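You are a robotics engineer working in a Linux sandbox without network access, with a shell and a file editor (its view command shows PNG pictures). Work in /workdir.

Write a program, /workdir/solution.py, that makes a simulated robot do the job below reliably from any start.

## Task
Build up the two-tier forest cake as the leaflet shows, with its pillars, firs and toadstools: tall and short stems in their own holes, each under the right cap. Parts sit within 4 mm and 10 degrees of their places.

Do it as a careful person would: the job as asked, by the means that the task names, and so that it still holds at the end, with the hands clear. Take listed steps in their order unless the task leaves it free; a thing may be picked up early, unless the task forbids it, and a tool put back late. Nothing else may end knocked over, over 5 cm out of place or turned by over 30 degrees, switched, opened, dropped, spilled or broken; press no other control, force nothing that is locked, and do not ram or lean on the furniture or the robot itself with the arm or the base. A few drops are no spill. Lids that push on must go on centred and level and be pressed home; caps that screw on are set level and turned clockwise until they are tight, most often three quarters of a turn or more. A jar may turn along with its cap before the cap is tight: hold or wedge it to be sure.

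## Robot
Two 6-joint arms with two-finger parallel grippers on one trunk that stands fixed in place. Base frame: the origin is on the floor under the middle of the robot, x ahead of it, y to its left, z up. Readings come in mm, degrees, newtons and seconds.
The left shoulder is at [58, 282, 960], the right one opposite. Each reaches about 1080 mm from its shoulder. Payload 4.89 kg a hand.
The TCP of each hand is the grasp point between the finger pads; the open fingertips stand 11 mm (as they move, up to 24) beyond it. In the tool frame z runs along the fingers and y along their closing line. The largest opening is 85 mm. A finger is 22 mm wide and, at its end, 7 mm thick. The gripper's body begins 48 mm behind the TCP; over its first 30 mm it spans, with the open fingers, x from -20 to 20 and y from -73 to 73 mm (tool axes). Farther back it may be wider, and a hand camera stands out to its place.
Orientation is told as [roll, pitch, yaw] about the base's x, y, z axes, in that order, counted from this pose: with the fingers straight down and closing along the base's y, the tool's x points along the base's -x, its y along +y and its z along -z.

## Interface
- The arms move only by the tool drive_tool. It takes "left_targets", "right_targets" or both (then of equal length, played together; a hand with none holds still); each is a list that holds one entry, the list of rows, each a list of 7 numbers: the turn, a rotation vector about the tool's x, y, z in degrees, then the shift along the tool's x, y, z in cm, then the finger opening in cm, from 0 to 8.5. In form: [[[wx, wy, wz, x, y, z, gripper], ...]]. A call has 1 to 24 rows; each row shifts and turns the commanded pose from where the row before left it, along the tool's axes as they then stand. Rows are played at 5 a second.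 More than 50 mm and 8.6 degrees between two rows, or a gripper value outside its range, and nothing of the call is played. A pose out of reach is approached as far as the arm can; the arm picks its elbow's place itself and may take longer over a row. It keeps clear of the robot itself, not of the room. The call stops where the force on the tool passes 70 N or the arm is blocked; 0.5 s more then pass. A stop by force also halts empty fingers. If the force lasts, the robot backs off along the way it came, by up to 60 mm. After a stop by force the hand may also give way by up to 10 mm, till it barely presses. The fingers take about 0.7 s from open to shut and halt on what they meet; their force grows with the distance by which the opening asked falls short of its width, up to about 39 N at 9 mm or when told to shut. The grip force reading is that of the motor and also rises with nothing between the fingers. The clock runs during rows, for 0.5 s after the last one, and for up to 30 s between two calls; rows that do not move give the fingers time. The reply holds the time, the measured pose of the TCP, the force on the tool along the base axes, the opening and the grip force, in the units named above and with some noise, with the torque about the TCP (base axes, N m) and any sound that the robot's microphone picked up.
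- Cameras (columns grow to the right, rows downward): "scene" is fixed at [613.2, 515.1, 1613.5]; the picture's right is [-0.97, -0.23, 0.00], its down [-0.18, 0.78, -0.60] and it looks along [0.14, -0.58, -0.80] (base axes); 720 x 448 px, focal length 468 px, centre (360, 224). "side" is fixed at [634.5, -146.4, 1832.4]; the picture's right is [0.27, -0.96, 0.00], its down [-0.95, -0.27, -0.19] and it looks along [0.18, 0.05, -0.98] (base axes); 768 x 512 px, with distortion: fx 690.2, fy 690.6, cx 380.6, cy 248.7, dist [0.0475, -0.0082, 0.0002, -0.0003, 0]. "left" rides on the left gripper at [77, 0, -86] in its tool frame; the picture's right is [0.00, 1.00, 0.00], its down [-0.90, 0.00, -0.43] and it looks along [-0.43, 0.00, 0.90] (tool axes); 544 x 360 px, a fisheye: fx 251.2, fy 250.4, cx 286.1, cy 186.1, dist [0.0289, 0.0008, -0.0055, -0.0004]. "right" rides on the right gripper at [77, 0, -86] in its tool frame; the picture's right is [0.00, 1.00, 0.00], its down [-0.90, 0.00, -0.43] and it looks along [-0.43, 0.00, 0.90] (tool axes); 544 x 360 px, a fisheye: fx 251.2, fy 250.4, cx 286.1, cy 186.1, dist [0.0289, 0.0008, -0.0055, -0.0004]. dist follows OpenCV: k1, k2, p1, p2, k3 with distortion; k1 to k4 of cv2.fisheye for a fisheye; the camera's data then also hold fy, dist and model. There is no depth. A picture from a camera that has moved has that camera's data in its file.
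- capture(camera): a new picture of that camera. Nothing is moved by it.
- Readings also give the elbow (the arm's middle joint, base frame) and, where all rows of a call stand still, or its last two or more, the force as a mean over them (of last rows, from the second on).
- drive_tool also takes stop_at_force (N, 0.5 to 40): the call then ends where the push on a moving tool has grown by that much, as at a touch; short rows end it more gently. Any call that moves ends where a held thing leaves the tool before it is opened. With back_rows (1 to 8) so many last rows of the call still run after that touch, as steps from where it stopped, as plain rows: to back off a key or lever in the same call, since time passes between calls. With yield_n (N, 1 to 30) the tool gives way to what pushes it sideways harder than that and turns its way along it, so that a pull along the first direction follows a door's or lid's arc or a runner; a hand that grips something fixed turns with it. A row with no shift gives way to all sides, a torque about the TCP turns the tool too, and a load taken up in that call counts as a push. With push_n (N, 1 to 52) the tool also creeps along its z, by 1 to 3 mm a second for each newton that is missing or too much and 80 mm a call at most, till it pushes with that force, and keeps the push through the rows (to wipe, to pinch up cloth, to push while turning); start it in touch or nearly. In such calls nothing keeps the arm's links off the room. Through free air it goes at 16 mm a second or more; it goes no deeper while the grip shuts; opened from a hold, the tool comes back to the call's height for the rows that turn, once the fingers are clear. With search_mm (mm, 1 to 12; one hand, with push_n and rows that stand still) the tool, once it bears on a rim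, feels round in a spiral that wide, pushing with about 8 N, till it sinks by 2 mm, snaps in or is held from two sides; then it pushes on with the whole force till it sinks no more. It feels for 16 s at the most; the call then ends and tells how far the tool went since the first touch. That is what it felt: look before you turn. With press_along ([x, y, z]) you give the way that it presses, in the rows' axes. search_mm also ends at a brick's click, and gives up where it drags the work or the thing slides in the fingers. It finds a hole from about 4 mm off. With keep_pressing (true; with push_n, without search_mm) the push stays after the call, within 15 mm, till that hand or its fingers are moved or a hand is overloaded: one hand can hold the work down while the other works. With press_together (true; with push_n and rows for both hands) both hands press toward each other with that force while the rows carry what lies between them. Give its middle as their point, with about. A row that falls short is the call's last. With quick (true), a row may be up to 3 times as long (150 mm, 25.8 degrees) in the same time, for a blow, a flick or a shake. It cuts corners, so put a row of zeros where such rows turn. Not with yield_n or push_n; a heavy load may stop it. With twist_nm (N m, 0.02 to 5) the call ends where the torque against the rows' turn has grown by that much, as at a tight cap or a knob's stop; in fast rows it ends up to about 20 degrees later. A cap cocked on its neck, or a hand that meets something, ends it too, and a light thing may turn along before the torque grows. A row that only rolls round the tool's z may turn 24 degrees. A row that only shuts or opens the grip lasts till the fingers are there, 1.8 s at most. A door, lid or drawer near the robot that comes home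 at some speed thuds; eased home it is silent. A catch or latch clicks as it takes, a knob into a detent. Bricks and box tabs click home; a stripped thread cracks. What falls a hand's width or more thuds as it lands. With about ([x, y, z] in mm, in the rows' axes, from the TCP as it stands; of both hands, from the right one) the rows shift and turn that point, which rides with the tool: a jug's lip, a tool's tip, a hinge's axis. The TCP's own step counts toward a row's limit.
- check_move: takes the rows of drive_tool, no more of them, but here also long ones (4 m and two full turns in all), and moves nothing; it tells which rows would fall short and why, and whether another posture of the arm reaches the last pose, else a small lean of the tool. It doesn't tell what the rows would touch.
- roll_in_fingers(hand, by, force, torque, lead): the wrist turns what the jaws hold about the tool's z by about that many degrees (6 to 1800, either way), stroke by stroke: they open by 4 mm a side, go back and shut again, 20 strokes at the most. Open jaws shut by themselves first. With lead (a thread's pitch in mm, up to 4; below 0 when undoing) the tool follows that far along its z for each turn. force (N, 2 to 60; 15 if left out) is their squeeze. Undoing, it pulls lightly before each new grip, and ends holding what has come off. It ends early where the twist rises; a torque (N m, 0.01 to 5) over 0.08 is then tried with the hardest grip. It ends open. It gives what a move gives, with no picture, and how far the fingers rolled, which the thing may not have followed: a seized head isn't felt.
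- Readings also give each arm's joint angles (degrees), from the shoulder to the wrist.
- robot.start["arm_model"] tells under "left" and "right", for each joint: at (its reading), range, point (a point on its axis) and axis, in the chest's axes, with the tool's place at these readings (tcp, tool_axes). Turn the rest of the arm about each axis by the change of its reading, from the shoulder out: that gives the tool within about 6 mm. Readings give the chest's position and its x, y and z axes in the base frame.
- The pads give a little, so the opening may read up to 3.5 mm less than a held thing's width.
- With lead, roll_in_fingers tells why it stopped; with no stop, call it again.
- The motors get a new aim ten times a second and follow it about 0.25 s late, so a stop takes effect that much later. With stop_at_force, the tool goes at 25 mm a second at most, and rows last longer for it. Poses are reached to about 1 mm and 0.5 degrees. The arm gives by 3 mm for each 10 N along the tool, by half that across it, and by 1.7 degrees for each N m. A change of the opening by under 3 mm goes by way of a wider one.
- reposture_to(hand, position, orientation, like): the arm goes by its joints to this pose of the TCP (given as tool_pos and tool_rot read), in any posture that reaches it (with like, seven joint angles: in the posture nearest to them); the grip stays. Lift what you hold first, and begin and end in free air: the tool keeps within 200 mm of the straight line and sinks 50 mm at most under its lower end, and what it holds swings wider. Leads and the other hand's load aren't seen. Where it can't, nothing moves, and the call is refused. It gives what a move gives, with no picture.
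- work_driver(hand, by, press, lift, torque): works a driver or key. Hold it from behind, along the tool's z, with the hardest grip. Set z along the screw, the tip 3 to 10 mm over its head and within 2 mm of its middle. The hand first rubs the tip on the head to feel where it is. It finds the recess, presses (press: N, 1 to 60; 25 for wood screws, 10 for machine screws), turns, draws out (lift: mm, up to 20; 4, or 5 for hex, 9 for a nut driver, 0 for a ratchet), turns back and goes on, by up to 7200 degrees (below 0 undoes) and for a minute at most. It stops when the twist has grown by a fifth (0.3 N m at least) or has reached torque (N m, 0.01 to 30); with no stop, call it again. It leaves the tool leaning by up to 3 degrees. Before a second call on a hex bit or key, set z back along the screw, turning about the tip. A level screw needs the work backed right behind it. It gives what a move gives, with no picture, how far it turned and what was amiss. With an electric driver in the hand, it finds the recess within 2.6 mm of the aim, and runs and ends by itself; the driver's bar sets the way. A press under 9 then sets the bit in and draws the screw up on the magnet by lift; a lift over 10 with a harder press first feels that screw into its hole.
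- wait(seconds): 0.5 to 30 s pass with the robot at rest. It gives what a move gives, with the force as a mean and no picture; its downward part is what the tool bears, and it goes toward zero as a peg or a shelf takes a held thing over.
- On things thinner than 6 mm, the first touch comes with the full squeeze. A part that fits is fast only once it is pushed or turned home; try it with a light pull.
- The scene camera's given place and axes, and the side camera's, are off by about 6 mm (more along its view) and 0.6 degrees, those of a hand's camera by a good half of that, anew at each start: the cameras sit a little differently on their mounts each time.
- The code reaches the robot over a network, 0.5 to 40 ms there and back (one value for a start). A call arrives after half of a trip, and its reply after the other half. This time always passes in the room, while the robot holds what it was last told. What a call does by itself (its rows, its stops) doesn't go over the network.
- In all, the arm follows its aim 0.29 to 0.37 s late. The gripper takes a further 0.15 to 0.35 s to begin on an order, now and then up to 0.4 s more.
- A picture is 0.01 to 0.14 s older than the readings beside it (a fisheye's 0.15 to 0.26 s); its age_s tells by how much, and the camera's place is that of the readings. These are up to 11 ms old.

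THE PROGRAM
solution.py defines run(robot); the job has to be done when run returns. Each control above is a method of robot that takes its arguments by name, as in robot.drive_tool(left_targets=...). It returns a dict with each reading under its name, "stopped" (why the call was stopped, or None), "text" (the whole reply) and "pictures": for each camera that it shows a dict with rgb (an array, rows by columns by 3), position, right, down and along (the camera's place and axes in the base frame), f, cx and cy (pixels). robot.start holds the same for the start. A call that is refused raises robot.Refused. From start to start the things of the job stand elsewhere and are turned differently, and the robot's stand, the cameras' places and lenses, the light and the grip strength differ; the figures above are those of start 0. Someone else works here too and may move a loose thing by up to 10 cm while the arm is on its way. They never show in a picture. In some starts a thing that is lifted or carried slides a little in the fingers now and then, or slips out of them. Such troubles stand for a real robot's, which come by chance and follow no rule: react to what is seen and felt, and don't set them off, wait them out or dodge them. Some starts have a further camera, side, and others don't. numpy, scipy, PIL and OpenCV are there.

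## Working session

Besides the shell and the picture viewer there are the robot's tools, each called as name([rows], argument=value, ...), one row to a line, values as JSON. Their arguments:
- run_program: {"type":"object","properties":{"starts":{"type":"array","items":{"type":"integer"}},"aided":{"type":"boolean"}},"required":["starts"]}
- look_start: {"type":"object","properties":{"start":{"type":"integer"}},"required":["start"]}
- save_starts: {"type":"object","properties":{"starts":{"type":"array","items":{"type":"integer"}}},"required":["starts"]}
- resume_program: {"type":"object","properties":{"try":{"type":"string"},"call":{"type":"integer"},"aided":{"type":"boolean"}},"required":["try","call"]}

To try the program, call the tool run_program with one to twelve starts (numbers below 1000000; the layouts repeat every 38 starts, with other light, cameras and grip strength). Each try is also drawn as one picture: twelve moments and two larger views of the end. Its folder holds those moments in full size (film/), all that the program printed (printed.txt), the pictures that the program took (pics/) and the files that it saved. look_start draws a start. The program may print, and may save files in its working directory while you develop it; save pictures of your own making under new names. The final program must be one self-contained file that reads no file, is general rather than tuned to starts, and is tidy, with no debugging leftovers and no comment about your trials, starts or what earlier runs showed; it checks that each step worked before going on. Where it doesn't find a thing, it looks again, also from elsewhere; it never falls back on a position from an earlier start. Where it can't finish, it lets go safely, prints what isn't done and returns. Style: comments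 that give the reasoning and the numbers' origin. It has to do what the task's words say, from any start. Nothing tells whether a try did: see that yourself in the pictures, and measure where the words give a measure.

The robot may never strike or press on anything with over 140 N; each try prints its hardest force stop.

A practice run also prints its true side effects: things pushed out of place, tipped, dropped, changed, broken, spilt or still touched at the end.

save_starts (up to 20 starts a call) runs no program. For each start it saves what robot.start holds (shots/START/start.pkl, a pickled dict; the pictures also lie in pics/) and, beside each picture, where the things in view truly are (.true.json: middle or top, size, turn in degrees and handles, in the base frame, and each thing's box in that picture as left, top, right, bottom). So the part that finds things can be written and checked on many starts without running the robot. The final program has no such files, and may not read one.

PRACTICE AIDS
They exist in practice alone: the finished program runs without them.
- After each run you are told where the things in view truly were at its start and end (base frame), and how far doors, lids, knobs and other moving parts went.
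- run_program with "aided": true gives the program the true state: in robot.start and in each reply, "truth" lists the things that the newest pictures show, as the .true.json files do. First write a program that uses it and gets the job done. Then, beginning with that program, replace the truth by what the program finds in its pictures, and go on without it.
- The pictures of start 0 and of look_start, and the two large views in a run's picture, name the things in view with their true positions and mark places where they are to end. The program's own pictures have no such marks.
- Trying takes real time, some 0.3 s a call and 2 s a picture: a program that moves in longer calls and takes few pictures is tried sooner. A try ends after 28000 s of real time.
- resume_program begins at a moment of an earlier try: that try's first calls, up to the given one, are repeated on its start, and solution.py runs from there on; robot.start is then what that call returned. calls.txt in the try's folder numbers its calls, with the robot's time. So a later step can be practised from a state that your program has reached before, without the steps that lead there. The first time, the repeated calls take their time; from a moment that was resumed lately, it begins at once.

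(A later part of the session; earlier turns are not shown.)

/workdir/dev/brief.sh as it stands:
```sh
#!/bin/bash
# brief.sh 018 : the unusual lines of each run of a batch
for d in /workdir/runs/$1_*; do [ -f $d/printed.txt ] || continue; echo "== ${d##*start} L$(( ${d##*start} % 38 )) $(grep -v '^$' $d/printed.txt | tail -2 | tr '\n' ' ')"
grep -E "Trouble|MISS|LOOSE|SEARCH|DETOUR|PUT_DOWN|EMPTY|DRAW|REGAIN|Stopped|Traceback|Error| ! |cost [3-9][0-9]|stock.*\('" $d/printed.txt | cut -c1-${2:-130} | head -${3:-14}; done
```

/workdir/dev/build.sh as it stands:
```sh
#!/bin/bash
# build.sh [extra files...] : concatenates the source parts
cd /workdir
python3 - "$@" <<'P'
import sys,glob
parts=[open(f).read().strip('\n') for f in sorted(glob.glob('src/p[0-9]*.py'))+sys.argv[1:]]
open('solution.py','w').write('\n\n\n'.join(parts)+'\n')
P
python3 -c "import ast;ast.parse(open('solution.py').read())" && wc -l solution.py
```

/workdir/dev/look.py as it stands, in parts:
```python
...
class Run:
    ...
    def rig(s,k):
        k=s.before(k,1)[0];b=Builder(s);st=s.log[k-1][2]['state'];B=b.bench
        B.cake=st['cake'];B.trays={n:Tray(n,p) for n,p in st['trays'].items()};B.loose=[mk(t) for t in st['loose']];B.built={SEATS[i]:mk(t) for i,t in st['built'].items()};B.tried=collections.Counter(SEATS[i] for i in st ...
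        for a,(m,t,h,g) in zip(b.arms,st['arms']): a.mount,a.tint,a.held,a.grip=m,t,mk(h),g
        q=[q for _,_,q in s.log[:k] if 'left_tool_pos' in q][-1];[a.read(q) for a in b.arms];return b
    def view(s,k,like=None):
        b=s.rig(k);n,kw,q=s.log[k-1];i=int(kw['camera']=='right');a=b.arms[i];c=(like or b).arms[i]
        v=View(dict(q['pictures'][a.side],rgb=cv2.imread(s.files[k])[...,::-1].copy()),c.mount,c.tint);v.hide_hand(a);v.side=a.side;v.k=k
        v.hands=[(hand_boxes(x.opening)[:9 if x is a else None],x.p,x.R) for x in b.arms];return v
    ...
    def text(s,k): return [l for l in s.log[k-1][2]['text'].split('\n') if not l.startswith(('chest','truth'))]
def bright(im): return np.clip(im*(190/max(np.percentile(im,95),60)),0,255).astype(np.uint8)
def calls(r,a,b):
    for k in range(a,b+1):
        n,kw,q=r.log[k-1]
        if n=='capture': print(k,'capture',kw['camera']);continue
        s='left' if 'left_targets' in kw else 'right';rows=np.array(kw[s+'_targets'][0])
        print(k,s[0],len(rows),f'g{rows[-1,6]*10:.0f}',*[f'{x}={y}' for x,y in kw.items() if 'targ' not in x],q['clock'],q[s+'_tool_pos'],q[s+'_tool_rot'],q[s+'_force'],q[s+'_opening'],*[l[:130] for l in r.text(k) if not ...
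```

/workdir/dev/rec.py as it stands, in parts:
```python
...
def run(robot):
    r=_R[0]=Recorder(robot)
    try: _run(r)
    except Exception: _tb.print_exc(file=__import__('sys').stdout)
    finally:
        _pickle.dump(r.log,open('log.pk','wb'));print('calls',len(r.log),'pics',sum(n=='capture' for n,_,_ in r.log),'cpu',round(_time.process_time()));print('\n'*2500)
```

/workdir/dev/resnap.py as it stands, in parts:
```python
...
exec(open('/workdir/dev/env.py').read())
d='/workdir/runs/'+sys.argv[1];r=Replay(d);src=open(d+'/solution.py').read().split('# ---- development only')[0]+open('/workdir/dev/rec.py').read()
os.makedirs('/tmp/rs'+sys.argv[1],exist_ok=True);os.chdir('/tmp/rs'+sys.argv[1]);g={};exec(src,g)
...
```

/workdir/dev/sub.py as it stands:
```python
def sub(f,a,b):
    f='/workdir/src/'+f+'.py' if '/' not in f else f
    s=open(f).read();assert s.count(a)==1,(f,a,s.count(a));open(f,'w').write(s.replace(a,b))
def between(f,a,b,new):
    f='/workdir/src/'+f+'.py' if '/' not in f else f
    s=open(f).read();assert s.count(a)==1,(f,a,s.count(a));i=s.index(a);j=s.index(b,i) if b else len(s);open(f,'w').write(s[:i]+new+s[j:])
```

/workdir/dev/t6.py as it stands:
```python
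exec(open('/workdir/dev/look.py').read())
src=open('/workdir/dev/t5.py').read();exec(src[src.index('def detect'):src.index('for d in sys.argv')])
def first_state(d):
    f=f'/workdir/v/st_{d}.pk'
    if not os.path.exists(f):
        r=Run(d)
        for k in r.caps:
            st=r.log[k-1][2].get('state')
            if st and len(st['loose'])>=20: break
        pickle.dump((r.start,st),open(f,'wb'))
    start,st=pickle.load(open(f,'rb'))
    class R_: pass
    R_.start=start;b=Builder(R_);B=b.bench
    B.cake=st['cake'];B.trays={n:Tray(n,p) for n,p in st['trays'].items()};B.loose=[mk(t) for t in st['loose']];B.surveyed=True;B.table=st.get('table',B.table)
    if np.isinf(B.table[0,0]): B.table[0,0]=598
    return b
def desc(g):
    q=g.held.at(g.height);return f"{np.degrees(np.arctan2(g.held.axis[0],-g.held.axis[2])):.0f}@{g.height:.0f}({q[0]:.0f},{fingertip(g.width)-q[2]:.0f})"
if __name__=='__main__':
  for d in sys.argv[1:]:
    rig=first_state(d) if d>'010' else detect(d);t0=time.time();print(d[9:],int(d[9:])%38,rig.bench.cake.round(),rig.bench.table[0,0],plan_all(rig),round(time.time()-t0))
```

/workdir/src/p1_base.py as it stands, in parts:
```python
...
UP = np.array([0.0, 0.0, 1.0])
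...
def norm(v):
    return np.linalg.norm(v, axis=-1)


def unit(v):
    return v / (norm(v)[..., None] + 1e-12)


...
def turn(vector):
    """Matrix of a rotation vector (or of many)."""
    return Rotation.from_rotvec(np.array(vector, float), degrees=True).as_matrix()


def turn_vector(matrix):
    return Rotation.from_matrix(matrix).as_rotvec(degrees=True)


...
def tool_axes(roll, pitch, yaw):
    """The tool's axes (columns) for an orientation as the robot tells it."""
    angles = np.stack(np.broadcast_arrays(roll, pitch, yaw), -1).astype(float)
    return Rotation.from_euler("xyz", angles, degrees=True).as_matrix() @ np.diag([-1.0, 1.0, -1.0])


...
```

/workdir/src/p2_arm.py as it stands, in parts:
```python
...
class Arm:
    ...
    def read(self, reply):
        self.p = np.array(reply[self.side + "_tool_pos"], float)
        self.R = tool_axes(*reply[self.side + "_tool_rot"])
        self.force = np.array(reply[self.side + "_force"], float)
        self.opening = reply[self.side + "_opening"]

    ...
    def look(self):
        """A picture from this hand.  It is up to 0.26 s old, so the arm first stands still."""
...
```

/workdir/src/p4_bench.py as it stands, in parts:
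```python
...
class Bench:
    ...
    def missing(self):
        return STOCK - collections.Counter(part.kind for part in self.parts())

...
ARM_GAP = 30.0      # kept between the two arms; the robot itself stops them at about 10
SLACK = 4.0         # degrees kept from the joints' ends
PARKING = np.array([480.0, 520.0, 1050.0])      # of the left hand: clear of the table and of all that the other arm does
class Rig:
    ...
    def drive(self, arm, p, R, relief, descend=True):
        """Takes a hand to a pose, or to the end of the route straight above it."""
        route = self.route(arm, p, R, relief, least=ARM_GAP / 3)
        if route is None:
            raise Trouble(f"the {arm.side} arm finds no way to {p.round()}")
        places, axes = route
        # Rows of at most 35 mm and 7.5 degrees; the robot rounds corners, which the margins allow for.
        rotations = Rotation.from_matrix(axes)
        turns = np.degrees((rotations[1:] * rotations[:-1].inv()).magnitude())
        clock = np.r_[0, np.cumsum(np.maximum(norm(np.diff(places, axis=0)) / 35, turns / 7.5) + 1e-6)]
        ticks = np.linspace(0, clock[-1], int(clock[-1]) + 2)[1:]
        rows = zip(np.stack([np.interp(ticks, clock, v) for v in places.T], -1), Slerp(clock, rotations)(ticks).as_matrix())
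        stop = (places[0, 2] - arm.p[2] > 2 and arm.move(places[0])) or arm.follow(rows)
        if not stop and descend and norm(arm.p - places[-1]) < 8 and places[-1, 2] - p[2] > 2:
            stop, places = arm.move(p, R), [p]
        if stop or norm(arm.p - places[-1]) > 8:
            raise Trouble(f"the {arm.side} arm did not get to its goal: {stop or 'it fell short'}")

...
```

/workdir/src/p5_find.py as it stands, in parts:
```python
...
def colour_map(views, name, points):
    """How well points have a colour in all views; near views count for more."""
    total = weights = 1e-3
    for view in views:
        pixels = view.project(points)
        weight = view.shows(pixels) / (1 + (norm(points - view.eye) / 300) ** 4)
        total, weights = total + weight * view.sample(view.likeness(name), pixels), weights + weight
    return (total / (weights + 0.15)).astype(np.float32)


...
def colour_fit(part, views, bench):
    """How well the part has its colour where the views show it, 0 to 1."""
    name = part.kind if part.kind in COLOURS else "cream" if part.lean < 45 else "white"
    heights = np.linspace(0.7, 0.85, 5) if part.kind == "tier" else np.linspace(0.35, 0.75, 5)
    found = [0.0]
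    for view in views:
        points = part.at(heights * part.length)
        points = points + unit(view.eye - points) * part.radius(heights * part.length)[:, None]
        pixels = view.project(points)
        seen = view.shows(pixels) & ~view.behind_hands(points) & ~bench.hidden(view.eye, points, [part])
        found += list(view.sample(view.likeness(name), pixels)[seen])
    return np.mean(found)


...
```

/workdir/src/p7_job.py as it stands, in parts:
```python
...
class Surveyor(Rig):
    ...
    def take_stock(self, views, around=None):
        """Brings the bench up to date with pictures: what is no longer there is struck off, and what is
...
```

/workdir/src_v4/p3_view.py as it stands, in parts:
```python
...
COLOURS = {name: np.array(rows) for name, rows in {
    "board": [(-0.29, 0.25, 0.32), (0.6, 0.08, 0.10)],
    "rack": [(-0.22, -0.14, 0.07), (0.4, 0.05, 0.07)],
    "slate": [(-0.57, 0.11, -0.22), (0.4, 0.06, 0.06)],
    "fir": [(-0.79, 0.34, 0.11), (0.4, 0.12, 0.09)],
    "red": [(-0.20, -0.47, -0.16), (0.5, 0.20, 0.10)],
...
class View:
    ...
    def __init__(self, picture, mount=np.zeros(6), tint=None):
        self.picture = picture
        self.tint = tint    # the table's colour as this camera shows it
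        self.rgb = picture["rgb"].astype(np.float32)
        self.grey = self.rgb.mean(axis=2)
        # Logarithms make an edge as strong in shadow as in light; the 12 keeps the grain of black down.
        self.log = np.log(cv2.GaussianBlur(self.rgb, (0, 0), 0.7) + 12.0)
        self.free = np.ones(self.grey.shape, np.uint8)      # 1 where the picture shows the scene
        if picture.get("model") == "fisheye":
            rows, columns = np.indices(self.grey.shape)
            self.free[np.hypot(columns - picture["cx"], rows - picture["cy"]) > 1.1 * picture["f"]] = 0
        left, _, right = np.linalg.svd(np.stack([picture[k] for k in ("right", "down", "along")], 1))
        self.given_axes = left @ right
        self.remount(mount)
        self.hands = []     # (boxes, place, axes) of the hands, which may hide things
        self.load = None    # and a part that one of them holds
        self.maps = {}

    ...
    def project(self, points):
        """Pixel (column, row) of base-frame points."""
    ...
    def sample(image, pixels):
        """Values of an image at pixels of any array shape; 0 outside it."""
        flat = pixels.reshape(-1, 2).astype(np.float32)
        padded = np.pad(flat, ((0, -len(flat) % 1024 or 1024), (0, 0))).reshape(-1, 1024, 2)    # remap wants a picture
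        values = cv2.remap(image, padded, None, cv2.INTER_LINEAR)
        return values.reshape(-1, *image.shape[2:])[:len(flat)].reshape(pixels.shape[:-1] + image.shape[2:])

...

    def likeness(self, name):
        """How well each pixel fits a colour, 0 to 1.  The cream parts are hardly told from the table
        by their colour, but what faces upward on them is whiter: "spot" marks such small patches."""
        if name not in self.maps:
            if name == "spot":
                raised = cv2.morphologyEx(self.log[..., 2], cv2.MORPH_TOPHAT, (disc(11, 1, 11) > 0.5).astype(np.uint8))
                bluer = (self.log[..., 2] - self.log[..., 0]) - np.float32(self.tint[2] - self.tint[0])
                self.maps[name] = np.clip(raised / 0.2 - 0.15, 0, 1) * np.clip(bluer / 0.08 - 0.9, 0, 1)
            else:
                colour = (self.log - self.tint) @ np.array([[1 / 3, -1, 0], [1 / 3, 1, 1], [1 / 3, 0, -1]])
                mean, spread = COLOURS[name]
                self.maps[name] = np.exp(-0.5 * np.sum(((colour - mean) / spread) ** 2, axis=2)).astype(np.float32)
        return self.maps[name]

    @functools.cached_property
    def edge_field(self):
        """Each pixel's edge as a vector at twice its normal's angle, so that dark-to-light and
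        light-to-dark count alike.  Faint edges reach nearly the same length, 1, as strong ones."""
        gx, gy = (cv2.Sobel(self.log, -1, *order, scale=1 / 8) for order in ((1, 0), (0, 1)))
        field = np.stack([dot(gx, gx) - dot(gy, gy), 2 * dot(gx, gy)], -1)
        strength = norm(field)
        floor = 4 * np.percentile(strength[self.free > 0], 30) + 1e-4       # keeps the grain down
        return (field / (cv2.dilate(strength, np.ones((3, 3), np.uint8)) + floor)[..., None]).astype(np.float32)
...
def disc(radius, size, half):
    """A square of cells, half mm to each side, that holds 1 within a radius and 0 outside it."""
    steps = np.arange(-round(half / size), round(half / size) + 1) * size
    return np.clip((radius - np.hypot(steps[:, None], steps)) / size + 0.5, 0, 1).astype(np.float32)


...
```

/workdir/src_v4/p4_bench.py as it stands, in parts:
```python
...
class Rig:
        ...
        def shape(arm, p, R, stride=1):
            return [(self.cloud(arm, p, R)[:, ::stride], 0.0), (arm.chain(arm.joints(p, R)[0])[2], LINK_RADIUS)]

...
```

```bash
cd /workdir && dev/brief.sh 018 150 12; cat dev/look.py; cat dev/sub.py
```

```text
== 156 L4 The cake is built. calls 947 pics 166 cpu 162 
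[ 820  1417]   ! ['stopped in row 7 (right hand): the held thing left the tool; the commanded pose is now the measured one']
Trouble: the right arm did not get to its goal: stopped in row 7 (right hand): the held thing left the tool; the commanded pose is now the measured on
[ 823  1423] EMPTY
Trouble: the tier has slipped out of the fingers
[ 824  1425] SEARCH
== 157 L5 
== 159 L7 
== 160 L8 The cake is built. calls 921 pics 156 cpu 149 
Trouble: the fingers met something on their way to the red
[ 546   883] SEARCH
== 161 L9 [  80   136]   got d [ 0.8  0.5 -0. ] sc 0.00 open 15.9 [  90   150]   gauge d [ 1.9 -0.3 -0.2] ang 1.3 sc 0.53 sight 1.5 eye [-80 140  80] 
== 163 L11 The cake is built. calls 890 pics 153 cpu 161 
Trouble: the left arm did not get to its goal: it fell short
Trouble: the right arm did not get to its goal: it fell short
== 164 L12 The cake is built. calls 932 pics 160 cpu 150 
[  65    99] stock cake [ 816.1 -199.9  271.2] built 0 loose 20 missing {} ('short', 0.29)
Trouble: a tier is no longer where it was
[ 811  1327] SEARCH
== 165 L13 The cake is built. calls 878 pics 150 cpu 149 
== 166 L14 [  64   100] PICK pillar [957 264 744] lean 0 sc 0.46 l tilt -30@98 (0,11) cost 8 [  78   138]   got d [-0.2  1.3  0. ] sc 0.00 open 15.6 
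== 168 L16 The cake is built. calls 931 pics 164 cpu 161 
[  64    96] SEARCH
== 169 L17 The cake is built. calls 983 pics 171 cpu 193 
[ 280   444] PLAN_DETOUR
[ 290   465] PICK short [775 220 749] lean 95 sc 0.37 l tilt -70@26 (-6,5) cost 35
Trouble: a yellow is no longer where it was
[ 458   729] SEARCH
Trouble: the fir lies otherwise than it seemed, and needs another grip
[ 759  1261] PLAN_DETOUR
[ 783  1323] PUT_DOWN
[ 801  1348]   lower MISS (0, 0) short 14.9 off [-0.4  0.8] force [0.1 0.3 0.9]
[ 824  1383]   left d [-0.2 -0.1  0. ] lean 0.0 sc 0.50 LOOSE
== 183 L31 The cake is built. calls 875 pics 152 cpu 149 
[ 658  1096]   lower MISS (0, 0) short 14.6 off [-0.1  0.3] force [0.1 0.5 0. ]
exec(open('/workdir/dev/data.py').read())
def mk(t):
    if t is None: return None
    p=Part(*t[:3]) if t[3] is None else Tier(*t[1:4]);p.score=t[4];return p
class Run:
    def __init__(s,d):
        s.d='/workdir/runs/'+d;s.start=pickle.load(open(s.d+'/start.pk','rb'));s.log=pickle.load(open(s.d+'/log.pk','rb'));s.Refused=Exception
        s.caps=[k for k,(n,_,_) in enumerate(s.log,1) if n=='capture']
        fs=sorted((f for f in glob.glob(s.d+'/pics/*.png') if '/000_' not in f),key=lambda f:int(os.path.basename(f).split('_')[0]));s.files=dict(zip(s.caps,fs))
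    def before(s,k,n=2): return [c for c in s.caps if c<=k][-n:]
    def rig(s,k):
        k=s.before(k,1)[0];b=Builder(s);st=s.log[k-1][2]['state'];B=b.bench
        B.cake=st['cake'];B.trays={n:Tray(n,p) for n,p in st['trays'].items()};B.loose=[mk(t) for t in st['loose']];B.built={SEATS[i]:mk(t) for i,t in st['built'].items()};B.tried=collections.Counter(SEATS[i] for i in st['tried']);B.surveyed=True;B.table=st.get('table',B.table)
        for a,(m,t,h,g) in zip(b.arms,st['arms']): a.mount,a.tint,a.held,a.grip=m,t,mk(h),g
        q=[q for _,_,q in s.log[:k] if 'left_tool_pos' in q][-1];[a.read(q) for a in b.arms];return b
    def view(s,k,like=None):
        b=s.rig(k);n,kw,q=s.log[k-1];i=int(kw['camera']=='right');a=b.arms[i];c=(like or b).arms[i]
        v=View(dict(q['pictures'][a.side],rgb=cv2.imread(s.files[k])[...,::-1].copy()),c.mount,c.tint);v.hide_hand(a);v.side=a.side;v.k=k
        v.hands=[(hand_boxes(x.opening)[:9 if x is a else None],x.p,x.R) for x in b.arms];return v
    def views(s,k,n=2): return [s.view(c) for c in s.before(k,n)]
    def truth(s,k): return s.log[s.before(k,1)[0]-1][2].get('truth',[])
    def text(s,k): return [l for l in s.log[k-1][2]['text'].split('\n') if not l.startswith(('chest','truth'))]
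def bright(im): return np.clip(im*(190/max(np.percentile(im,95),60)),0,255).astype(np.uint8)
def calls(r,a,b):
    for k in range(a,b+1):
        n,kw,q=r.log[k-1]
        if n=='capture': print(k,'capture',kw['camera']);continue
        s='left' if 'left_targets' in kw else 'right';rows=np.array(kw[s+'_targets'][0])
        print(k,s[0],len(rows),f'g{rows[-1,6]*10:.0f}',*[f'{x}={y}' for x,y in kw.items() if 'targ' not in x],q['clock'],q[s+'_tool_pos'],q[s+'_tool_rot'],q[s+'_force'],q[s+'_opening'],*[l[:130] for l in r.text(k) if not l.startswith(('left_','right_','left joints','right joints','clock'))])
def sub(f,a,b):
    f='/workdir/src/'+f+'.py' if '/' not in f else f
    s=open(f).read();assert s.count(a)==1,(f,a,s.count(a));open(f,'w').write(s.replace(a,b))
def between(f,a,b,new):
    f='/workdir/src/'+f+'.py' if '/' not in f else f
    s=open(f).read();assert s.count(a)==1,(f,a,s.count(a));i=s.index(a);j=s.index(b,i) if b else len(s);open(f,'w').write(s[:i]+new+s[j:])
```

```bash
cd /workdir && grep -v '^$' runs/018_start163/printed.txt | grep -n -B4 -A3 "fell short" | cut -c1-170; grep -v '^$' runs/018_start160/printed.txt | grep -B4 -A6 "met something" | cut -c1-170;  grep -v '^$' runs/018_start168/printed.txt | head -6 | cut -c1-170
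```

```text
1:Trouble: the left arm did not get to its goal: it fell short
2-[  73   117] stock cake [866.4  15.9 273.2] built 0 loose 20 missing {}
3-[  73   117] table [ 648. -450.   inf   inf]
4-[  73   117] PICK pillar [952 219 744] lean 0 sc 0.57 l tilt -30@98 (0,11) cost 8
--
86-[ 714  1133]   gauge d [-0.7  0.5  1.9] ang 2.7 sc 0.37 sight 0.8 eye [  42 -175  134]
87-[ 720  1141]   lower in (0, 0) short 0.3 off [ 0.2 -0.6] force [ 3.8  0.6 -1.2]
88-[ 726  1148]   left d [-0.2  0.2 -0. ] lean 0.2 sc 0.48 
89-[ 726  1148] PICK fir [902 221 756] lean 0 sc 0.50 r tilt -40@44 (-6,5) cost 28
90:Trouble: the right arm did not get to its goal: it fell short
91-[ 737  1186] PICK fir [902 221 756] lean 0 sc 0.50 r tilt -40@58 (0,4) cost 28
92-[ 755  1223]   got d [ 0.5 -1.   0.1] sc 0.00 open 17.2
93-[ 766  1241]   gauge d [ 0.1  0.1 -0.1] ang 0.7 sc 0.51 sight 1.5 eye [-161   90  132]
[ 518   842]   gauge d [ 0.8  0.5 -1.2] ang 0.8 sc 0.57 sight 1.2 eye [ 60 212  59]
[ 524   850]   lower in (0, 0) short 0.9 off [0.2 0.8] force [ 0.5 -1.2  0.7]
[ 530   855]   left d [0.8 0.6 0.7] lean 1.1 sc 0.60 
[ 530   855] PICK red [ 776 -386  748] lean 0 sc 0.48 r tilt 0@8 (-4,7) cost 9
Trouble: the fingers met something on their way to the red
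[ 546   883] SEARCH
[ 555   901] stock cake [ 835.5 -135.9  277.8] built 12 loose 8 missing {}
[ 555   901] PICK red [ 757 -446  748] lean 0 sc 0.54 r tilt 0@6 (-6,5) cost 9
[ 570   925]   got d [-0.7 -0.7  0.6] sc 0.00 open 40.6
[ 579   939]   gauge d [ 0.6  0.3 -0.5] ang 0.4 sc 0.69 sight 1.3 eye [-152   83   53]
[ 579   939]   cake d [-0.7 -1.3 -0. ] holes 2
[  64    96] stock cake [806.6 -86.3 274.5] built 0 loose 19 missing {'short': 1}
[  64    96] table [ 597. -549.   inf   inf]
[  64    96] SEARCH
[ 108   188] stock cake [806.4 -86.2 274.6] built 0 loose 20 missing {}
[ 108   188] PICK pillar [898 271 744] lean 0 sc 0.54 l tilt -30@98 (0,11) cost 8
[ 124   222]   got d [-0.   1.1 -0. ] sc 0.00 open 15.6
```

```bash
cd /workdir && cat > dev/t4.py <<'E'
exec(open('/workdir/dev/look.py').read())
np.set_printoptions(precision=1,suppress=True,linewidth=200)
r=Run('018_start163')
for k,(n,kw,q) in enumerate(r.log,1):
    if n!='capture' and any('short' in l or 'reach' in l for l in r.text(k)): print(k,[l[:250] for l in r.text(k) if 'short' in l or 'reach' in l])
calls(r,1,14)
print()
calls(r,727,735)
r=Run('018_start160');print()
calls(r,531,546)
E
python3 dev/t4.py 2>&1 | cut -c1-330
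```

```text
1 r 12 g85 3.1 [477.9, -519.4, 1048.6] [0.1, -0.2, 0.0] [-0.1, 0.9, 0.1] 85.1
2 l 7 g85 5.2 [700.2, 99.3, 1061.8] [0.1, 0.0, 0.0] [-0.6, -0.8, -0.4] 85.1
3 l 1 g85 6.0 [700.2, 99.7, 1061.9] [0.0, 0.0, -0.1] [0.0, -0.8, -0.2] 85.1
4 capture left
5 l 15 g85 9.6 [481.4, 515.2, 1047.1] [-0.1, -0.2, 0.0] [0.4, 0.0, -0.1] 85.1
6 r 10 g85 12.3 [700.4, -280.2, 1062.8] [-0.1, 0.1, -0.1] [-0.6, -1.5, -0.6] 85.1
7 r 1 g85 13.1 [700.2, -280.6, 1063.0] [0.0, 0.0, 0.0] [0.5, 1.2, -0.2] 85.1
8 capture right
9 r 10 g85 16.0 [480.2, -518.8, 1049.6] [0.0, -0.1, -0.1] [-0.4, -0.2, 0.3] 85.1
10 l 21 g85 20.9 [830.1, -13.5, 938.0] [0.9, 18.3, -134.6] [0.2, 0.2, 0.3] 85.1
11 l 19 g85 25.4 [700.3, 99.6, 1058.0] [-0.2, 0.0, 0.1] [1.0, -0.4, -0.3] 85.1
12 l 1 g85 26.2 [700.4, 99.3, 1057.5] [-0.1, 0.0, 0.0] [-0.5, -0.2, -0.1] 85.1
13 capture left
14 l 15 g85 29.9 [478.9, 521.5, 1049.6] [-0.3, -0.2, 0.0] [-0.1, 0.9, 0.7] 85.1

727 r 1 g39 1153.0 [890.0, -193.8, 816.5] [51.8, 25.2, -2.0] [-0.7, -0.3, -0.6] 38.7
728 r 18 g39 1157.5 [482.5, -519.1, 1049.0] [0.2, -0.3, -0.2] [0.2, -0.7, 0.2] 38.7
729 l 2 g37 1158.8 [788.3, -93.6, 918.8] [-0.3, -23.3, 45.1] [0.4, -0.2, -0.6] 37.2
730 l 23 g37 1164.2 [483.9, 522.0, 1045.8] [-0.4, 0.1, 0.0] [0.1, 0.0, 0.4] 37.2
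731 r 24 g39 1170.1 [906.1, 55.7, 931.5] [38.5, -32.5, -76.5] [-0.5, 0.1, 0.4] 38.7
732 r 6 g39 1172.0 [823.8, 211.9, 872.4] [55.4, -17.7, -89.9] [0.3, -0.6, -0.4] 38.7
733 r 24 g39 1177.8 [678.1, -475.5, 1008.3] [-9.9, -11.3, -15.3] [0.9, -0.5, -0.3] 38.4
734 r 6 g39 1179.8 [483.6, -519.9, 1052.0] [-0.2, -0.3, 0.0] [-0.4, -0.4, -0.6] 38.4
735 l 21 g37 1184.9 [801.8, -23.7, 968.8] [14.3, 24.7, -114.9] [0.8, -0.4, 0.2] 37.2

531 l 22 g25 861.3 [478.5, 519.2, 1047.8] [-0.1, 0.0, 0.0] [-0.2, 0.3, 1.3] 24.6
532 r 1 g43 862.8 [769.8, -177.8, 904.1] [-0.2, -0.5, -45.0] [-0.1, 0.0, 0.3] 42.8
533 r 10 g43 865.8 [742.5, -341.2, 834.2] [-35.3, -38.2, 7.4] [-0.1, 0.4, 0.3] 42.8
534 r 1 g43 866.8 [742.7, -340.9, 834.2] [-35.3, -38.2, 7.4] [0.4, -0.6, 0.0] 42.8
535 capture right
536 r 4 g50 869.1 [742.7, -340.9, 834.2] [-35.3, -38.2, 7.4] [0.4, 1.1, -0.8] 50.7
537 r 9 g50 871.9 [772.3, -389.2, 807.0] [-0.1, 0.1, 29.8] [0.7, -0.3, 0.7] 50.7
538 r 1 g50 873.0 [772.5, -389.3, 807.1] [-0.1, 0.1, 29.8] [0.2, 0.2, 0.1] 50.7
539 capture right
540 r 1 g50 874.5 [771.8, -387.4, 808.0] [-0.1, 0.1, 29.8] [0.4, -0.5, -0.8] 50.7
541 r 1 g50 875.6 [773.1, -386.6, 807.2] [-0.1, 0.1, 30.3] [0.0, 0.2, 0.1] 50.7
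542 r 1 g50 stop_at_force=4.0 877.9 [772.0, -386.2, 776.8] [-0.1, 0.1, 30.3] [-0.4, -0.5, -0.4] 50.7 stopped in row 1 (right hand): the force on the tool changed by as much as was asked; the commanded pose now lies on the row's lin
543 r 1 g50 879.0 [770.5, -386.4, 805.4] [-0.1, 0.1, 29.7] [0.0, 0.4, 0.5] 50.7
544 r 11 g50 882.2 [799.0, -90.5, 970.7] [-15.6, 17.1, 85.4] [0.2, -0.3, -0.8] 50.7
545 r 1 g50 883.3 [798.8, -90.4, 970.6] [-15.7, 17.0, 85.3] [0.2, -0.2, 0.0] 50.7
546 capture right
```

```bash
cd /workdir && cat dev/data.py | tail -30; cat > dev/t4.py <<'E'
exec(open('/workdir/dev/look.py').read())
np.set_printoptions(precision=1,suppress=True,linewidth=200)
r=Run('018_start160')
print(r.text(542))
print([c for c in r.caps if 530<c<560])
ims=[]
for k in [c for c in r.caps if 533<c<556 and c!=546]:
    v=r.view(k);ims.append(cv2.resize(bright(v.rgb),None,fx=1,fy=1))
for p in r.rig(539).bench.loose: print(p.kind,p.foot)
print()
for p in r.rig(560).bench.loose: print(p.kind,p.foot)
im=np.vstack([np.hstack(ims[:2]),np.hstack(ims[2:4])])
cv2.imwrite('v/a.png',im[...,::-1])
E
python3 dev/t4.py 2>&1 | cut -c1-700
```

```text
    c=v.project(P);M=np.array([[scale,0,(half-c[0])*scale],[0,scale,(half-c[1])*scale]])
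    im=cv2.warpAffine(v.picture['rgb'],M,(2*half*scale,)*2,flags=cv2.INTER_CUBIC)
    for px,col in draw:
        for u in px: 
            u=(M@[*u,1]).round().astype(int)
            if 0<=u[0]<len(im) and 0<=u[1]<len(im): cv2.circle(im,tuple(map(int,u)),0 if scale<4 else 1,col,-1)
    return im
def board_tint(views,B):
    L=[]
    for v in views:
        pts=np.array([*B.cake[:2],BOARD_TOP])+heading(np.arange(0,360,3))*140;px=v.project(pts);L+=list(v.sample(v.log,px)[v.shows(px)&~B.hidden(v.eye,pts)])
    return np.median(L,axis=0)-[-.3,-.05,-.37]
def full(d):
    rig,shots,T=dataset(d)
    for a in rig.arms:
        vs=[v for b,v in shots if b is a];t=board_tint(vs,rig.bench)
        for v in vs: v.tint=t
    return rig,[v for _,v in shots],T
def nearest(P,T):
    c=[(norm(P.middle-t['centre']),k) for k,t in enumerate(T) if NAMES[t['name']]==P.kind]
    return T[min(c)[1]] if c else None
def overlay(P,v,B,half=32,scale=4,others=()):
    dr=[]
    for Q,col in ((P,(0,255,255)),)+tuple((o,(255,0,255)) for o in others):
        pts,_=Q.edges(v.eye);ok=~B.hidden(v.eye,pts,[P,Q])&~v.behind_hands(pts);dr.append((v.project(pts[ok]),col))
    im=crop(v,P.middle,half,scale);im=np.clip(im*(170/max(np.percentile(im,90),60)),0,255).astype(np.uint8);c=v.project(P.middle)
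    for px,col in dr:
        for u in ((px-c+half)*scale).round().astype(int):
            if 0<=u.min() and u.max()<len(im)-1: im[u[1]:u[1]+1,u[0]:u[0]+2]=col
    return im
['clock: 877.9', 'left_tool_pos: [479.3, 518.4, 1047.6]', 'left_tool_rot: [0.0, 0.1, -0.1]', 'left_force: [0.8, -0.4, 0.1]', 'left_torque: [0.03, 0.02, -0.02]', 'left_opening: 24.6', 'left_grip_force: 0.1', 'left_joint angles: [-31.4, -9.7, 0.0, 112.9, 103.0, 90.0, -31.5]', 'left_elbow: [2.9, 376.0, 1376.1]', 'right_tool_pos: [772.0, -386.2, 776.8]', 'right_tool_rot: [-0.1, 0.1, 30.3]', 'right_force: [-0.4, -0.5, -0.4]', 'right_torque: [0.01, 0.04, 0.0]', 'right_opening: 50.7', 'right_grip_force: 0.0', 'right_joint angles: [-8.1, 44.0, 0.0, 85.0, 129.0, 90.1, -38.4]', 'right_elbow: [353.1, -456.8, 1266.4]', "right joints allow a turn about the tool's z of: [210.0, -130.0]", "stopped in row 1
[535, 539, 546, 549, 552, 555, 558]
fir [834.6 175.9 756. ]
fir [836.9  76.  756. ]
fir [835.6 126.  756. ]
fir [849.6 290.7 740. ]
yellow [ 672.8 -488.6  748.2]
tier [ 940.4 -431.6  740.1]
red [ 775.7 -386.3  747.9]
red [ 756.6 -447.5  747.9]

fir [834.6 175.9 756. ]
fir [836.9  76.  756. ]
fir [835.6 126.  756. ]
fir [849.6 290.7 740. ]
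yellow [ 673.1 -488.1  748.1]
tier [ 940.6 -430.4  740. ]
red [ 756.8 -446.4  747.9]
red [ 745.8 -390.6  747.7]
```

View /workdir/v/a.png

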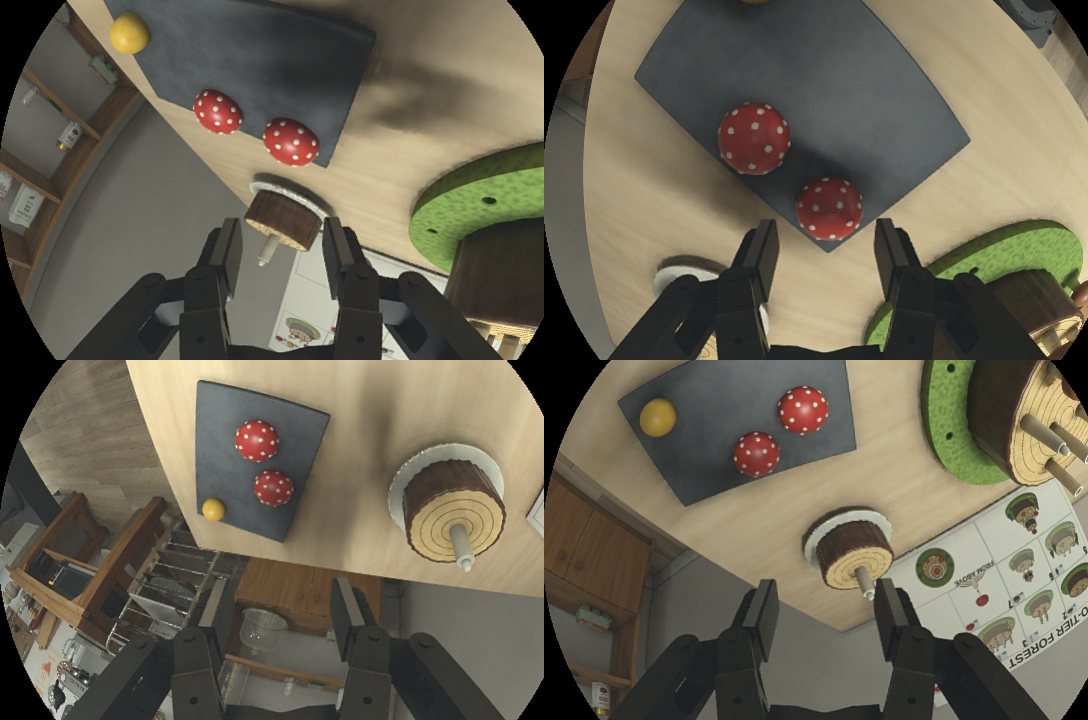

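```bash
cd /workdir && cat > dev/t4.py <<'E'
exec(open('/workdir/dev/look.py').read())
np.set_printoptions(precision=1,suppress=True,linewidth=200)
import sys
def endpose(r,k):
    n,kw,q=r.log[k-1]
    s='left' if 'left_targets' in kw else 'right';rows=np.array(kw[s+'_targets'][0])
    q0=[x for _,_,x in r.log[:k-1] if 'left_tool_pos' in x];q0=q0[-1] if q0 else r.start
    p=np.array(q0[s+'_tool_pos'],float);R=tool_axes(*q0[s+'_tool_rot'])
    for w in rows: p=p+R@w[3:6]*10;R=R@turn(w[:3])
    return s,p,R,np.array(q[s+'_tool_pos'])-p,turn_vector(tool_axes(*q[s+'_tool_rot'])@R.T),q,len(rows)
r=Run('018_start163')
for k in (10,731,732):
    s,p,R,e,a,q,n=endpose(r,k);print(k,n,p,e,a,q[s+'_joint angles']);print([l for l in r.text(k) if not l.startswith(('left_','right_'))])
# distribution over all long moves
for d in sorted(glob.glob('runs/018_*/log.pk')):
    r=Run(d.split('/')[1]);E=[]
    for k,(n,kw,q) in enumerate(r.log,1):
        if n=='drive_tool' and 'stop_at_force' not in kw and not q['stopped']:
            s,p,R,e,a,q,n=endpose(r,k)
            if n>3: E.append((norm(e),norm(a),k))
    E=np.array(E);print(d,len(E),np.percentile(E[:,0],[50,90,99,100]),np.percentile(E[:,1],[50,90,99,100]),E[np.argsort(-E[:,0])[:4],2])
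E
python3 dev/t4.py 2>&1 | cut -c1-400
```

```text
10 21 [830.6 -21.  932.5] [-0.5  7.5  5.5] [ 0.2 -0.1  0.1] [25.2, 58.5, 0.0, 35.4, 101.0, 106.9, -110.6]
['clock: 20.9', "left joints allow a turn about the tool's z of: [60.0, -280.0]"]
731 24 [908.   53.5 932.3] [-1.9  2.2 -0.8] [-0.   0.3  0.3] [29.7, 67.4, 0.0, 36.0, 139.5, 125.3, 82.7]
['clock: 1170.1', "right joints allow a turn about the tool's z of: [90.0, -250.0]"]
732 6 [828.2 216.5 873.5] [-4.4 -4.6 -1.1] [ 0.  -0.2 -0.1] [41.2, 79.2, 0.0, 26.2, 148.6, 132.2, 104.4]
['clock: 1172.0', "right joints allow a turn about the tool's z of: [70.0, -280.0]"]
runs/018_start156/log.pk 246 [1.  2.4 3.7 4.6] [0.2 0.4 0.5 0.6] [731. 650. 333. 526.]
runs/018_start160/log.pk 233 [2.1 4.9 6.7 8. ] [0.2 0.4 0.6 0.6] [635. 474. 763.  84.]
runs/018_start163/log.pk 233 [2.3 4.7 7.2 9.3] [0.2 0.5 0.6 0.7] [ 10. 612. 760. 279.]
runs/018_start164/log.pk 244 [1.6 3.1 5.1 5.7] [0.2 0.4 0.6 0.7] [217.  85. 795. 919.]
runs/018_start165/log.pk 222 [1.5 3.2 4.9 5.2] [0.2 0.5 0.6 0.6] [742. 720.   9. 500.]
runs/018_start168/log.pk 240 [1.5 3.1 4.  5.1] [0.2 0.5 0.6 0.8] [276. 657.  31. 110.]
runs/018_start169/log.pk 259 [1.5 3.3 4.8 5.9] [0.2 0.5 0.6 0.7] [756. 950. 970. 809.]
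runs/018_start183/log.pk 226 [0.9 2.1 3.9 5.3] [0.2 0.5 0.6 0.7] [283. 645. 721. 570.]
```

```bash
cd /workdir && cp -r src src_v5 && cat > dev/e.py <<'E'
exec(open('/workdir/dev/sub.py').read())
sub('p4_bench','''SLACK = 4.0 ''','''ASTRAY = 15.0       # a long move ends up to 10 mm off, as the arm sags differently at its two ends
SLACK = 4.0 ''')
sub('p4_bench','norm(arm.p - places[-1]) < 8 and','norm(arm.p - places[-1]) < ASTRAY and')
sub('p4_bench','norm(arm.p - places[-1]) > 8:','norm(arm.p - places[-1]) > ASTRAY:')
sub('p3_view','''        self.rgb = picture["rgb"].astype(np.float32)
        self.grey = self.rgb.mean(axis=2)
''','')
sub('p3_view','cv2.GaussianBlur(self.rgb, (0, 0), 0.7)','cv2.GaussianBlur(picture["rgb"].astype(np.float32), (0, 0), 0.7)')
sub('p3_view','''np.ones(self.grey.shape, np.uint8)      # 1''','''np.ones(self.log.shape[:2], np.uint8)       # 1''')
sub('p3_view','np.indices(self.grey.shape)','np.indices(self.free.shape)')
between('p3_view','    def likeness(self, name):','    @functools.cached_property','''    def likeness(self, name, pixels):
        """How well pixels fit a colour, 0 to 1.  The cream parts are hardly told from the table by their
        colour, but what faces upward on them is whiter: "spot" marks such small patches."""
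        if name not in self.maps:
            if name == "spot":
                raised = cv2.morphologyEx(self.log[..., 2], cv2.MORPH_TOPHAT, (disc(11, 1, 11) > 0.5).astype(np.uint8))
                bluer = (self.log[..., 2] - self.log[..., 0]) - (self.tint[2] - self.tint[0])
                fits = np.clip(raised / 0.2 - 0.15, 0, 1) * np.clip(bluer / 0.08 - 0.9, 0, 1)
            else:
                colour = (self.log - self.tint) @ np.array([[1 / 3, -1, 0], [1 / 3, 1, 1], [1 / 3, 0, -1]])
                mean, spread = COLOURS[name]
                fits = np.exp(-0.5 * np.sum(((colour - mean) / spread) ** 2, axis=2))
            self.maps[name] = np.rint(255 * fits).astype(np.uint8)
        return self.sample(self.maps[name], pixels) / 255

    @functools.cached_property
    def grey(self):
        return self.picture["rgb"].mean(axis=2, dtype=np.float32)

''')
sub('p5_find','view.sample(view.likeness(name), pixels), weights','view.likeness(name, pixels), weights')
sub('p5_find','view.sample(view.likeness(name), pixels)[seen]','view.likeness(name, pixels)[seen]')
sub('/workdir/dev/rec.py',"'cpu',round(_time.process_time()))","'cpu',round(_time.process_time()),'MB',__import__('resource').getrusage(0).ru_maxrss//1024)")
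E
python3 dev/e.py && grep -n "likeness\|\.rgb\b" src/*.py dev/smoke.py dev/data.py dev/t6.py| cut -c1-150; dev/build.sh dev/rec.py; ls runs/018_start163 runs/018_start163/film; cat dev/smoke.py | head -60
```

```text
src/p3_view.py:71:    def likeness(self, name, pixels):
src/p5_find.py:107:        total, weights = total + weight * view.likeness(name, pixels), weights + weight
src/p5_find.py:215:        found += list(view.likeness(name, pixels)[seen])
2111 solution.py
runs/018_start163:
calls.txt
film
film.png
log.pk
pics
printed.txt
solution.py
start.pk

runs/018_start163/film:
00_0s.png
01_43s.png
02_96s.png
03_153s.png
04_241s.png
05_336s.png
06_516s.png
07_713s.png
08_883s.png
09_1033s.png
10_1274s.png
11_1463s.png
__name__='x';exec(open('/workdir/dev/t6.py').read());exec(open('/workdir/dev/fake.py').read())
class F2(Fake):
    def capture(s,camera):
        p,R=s.pose[camera];pic=dict(s.start['pictures'][camera]);A=R@CAMERA_AXES
        pic.update(position=p+R@CAMERA,right=A[:,0],down=A[:,1],along=A[:,2]);s.pics=getattr(s,'pics',0)+1
        return dict(s.state,stopped=None,text='',pictures={camera:pic})
    def drive_tool(s,**kw):
        r=Fake.drive_tool(s,**kw)
        for a in('left','right'):
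            if r[a+'_opening']==0: r[a+'_opening']=s.width
        return r
_fit=fit
def fit(thing,views,bench,ways):
    m=Match(thing,views,bench,[thing]);t=thing.moved(np.eye(3),np.zeros(3));t.score=.5;t.sight=m.sight;return t
def confirm(part,views,bench,known=False):
    t=fit(part,views,bench,None);return t
_M=Match
class Match(_M):
    def __init__(s,*a): _M.__init__(s,*a);s.score=.5
def relocate(pose,holes,views,bench): return pose,3
for d in sys.argv[1:]:
    rig=first_state(d) if d>'010' else detect(d);f=F2(int(d.split('start')[1])%38);b=Builder(f);b.bench=rig.bench
    for a in b.arms: a.tint=np.array([5.,5,5])
    b.survey=b.check_cake=lambda:None
    pk=b.grasp
    def grasp(part,plan): f.width=plan.grip.width;plan.cost>20 and print(part.kind,plan.arm.side[0],desc(plan.grip),round(plan.cost),end=' | ');return pk(part,plan)
    b.grasp=grasp;b.regain_cake=lambda s:print('REGAIN')
    def sight_holes(view,pose,holes,search):
        P=[(m,on_table(pose,m)) for m,_ in holes];P=[(m,q) for m,q in P if all(norm((p.foot-q)[:2])>9 for p in b.bench.loose) and q[0]<pose[0]+50];print('VACANT',len(P));return [m for m,_ in P],[q for _,q in P]
    colour_map=lambda v,n,p:np.ones(len(p))
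    try: b.build()
    except Stuck as e: print('STUCK',e)
    print(d,f.n,f.rows,f.pics)
```

```bash
cd /workdir && sed -i 's/bright(v.rgb)/bright(v.picture["rgb"])/' dev/*.py && cat > dev/t4.py <<'E'
exec(open('/workdir/dev/look.py').read())
import resource,time
np.set_printoptions(precision=1,suppress=True,linewidth=200)
for d in ('018_start168','018_start169'):
    r=Run(d);print('MB',resource.getrusage(0).ru_maxrss//1024)
    b=r.rig(r.caps[21]);vs=[r.view(k,b) for k in r.caps[2:20]]
    old=b.bench.loose;b.bench.loose=[];b.bench.trays={};t=time.time();b.take_stock(vs)
    print(len(old),len(b.bench.loose),b.bench.missing(),max(min(norm(p.foot-q.foot) for q in b.bench.loose) for p in old),time.time()-t,'MB',resource.getrusage(0).ru_maxrss//1024)
    del vs
E
python3 dev/t4.py
cat > dev/ends.py <<'E'
# ends.py BATCH... : the last inspection's pictures of each run, as one sheet
exec(open('/workdir/dev/look.py').read())
import sys
rows=[]
for d in sorted(sum([glob.glob(f'/workdir/runs/{b}*/log.pk') for b in sys.argv[1:]],[])):
    r=Run(d.split('/')[-2]);ims=[]
    for k in (r.caps[-3],r.caps[-2]):
        v=r.view(k);c=r.rig(k).bench.cake
        # a pinhole view of the cake from the camera's place
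        aim=unit(np.array([c[0],c[1],840.])-v.eye);right=unit(np.cross(aim,UP));down=np.cross(aim,right)
        u,w=np.meshgrid(np.linspace(-1,1,300),np.linspace(-1,1,300));s=205/norm(np.array([c[0],c[1],840.])-v.eye)
        px=v.project(v.eye+100*(aim+s*(u[...,None]*right+w[...,None]*down))).astype(np.float32)
        ims.append(bright(cv2.remap(v.picture['rgb'],px,None,cv2.INTER_CUBIC)))
    im=np.hstack(ims);cv2.putText(im,d.split('start')[1].split('/')[0],(4,18),0,.6,(255,0,255),2);rows.append(im)
while len(rows)%2: rows.append(0*rows[0])
cv2.imwrite('/workdir/v/a.png',np.vstack([np.hstack(rows[k:k+2]) for k in range(0,len(rows),2)])[...,::-1])
E
python3 dev/ends.py 018
```

```text
MB 123
19 19 Counter({'short': 1}) 0.47773872895986685 14.675463676452637 MB 285
MB 285
20 20 Counter() 0.5515404016428563 13.939210891723633 MB 299
```

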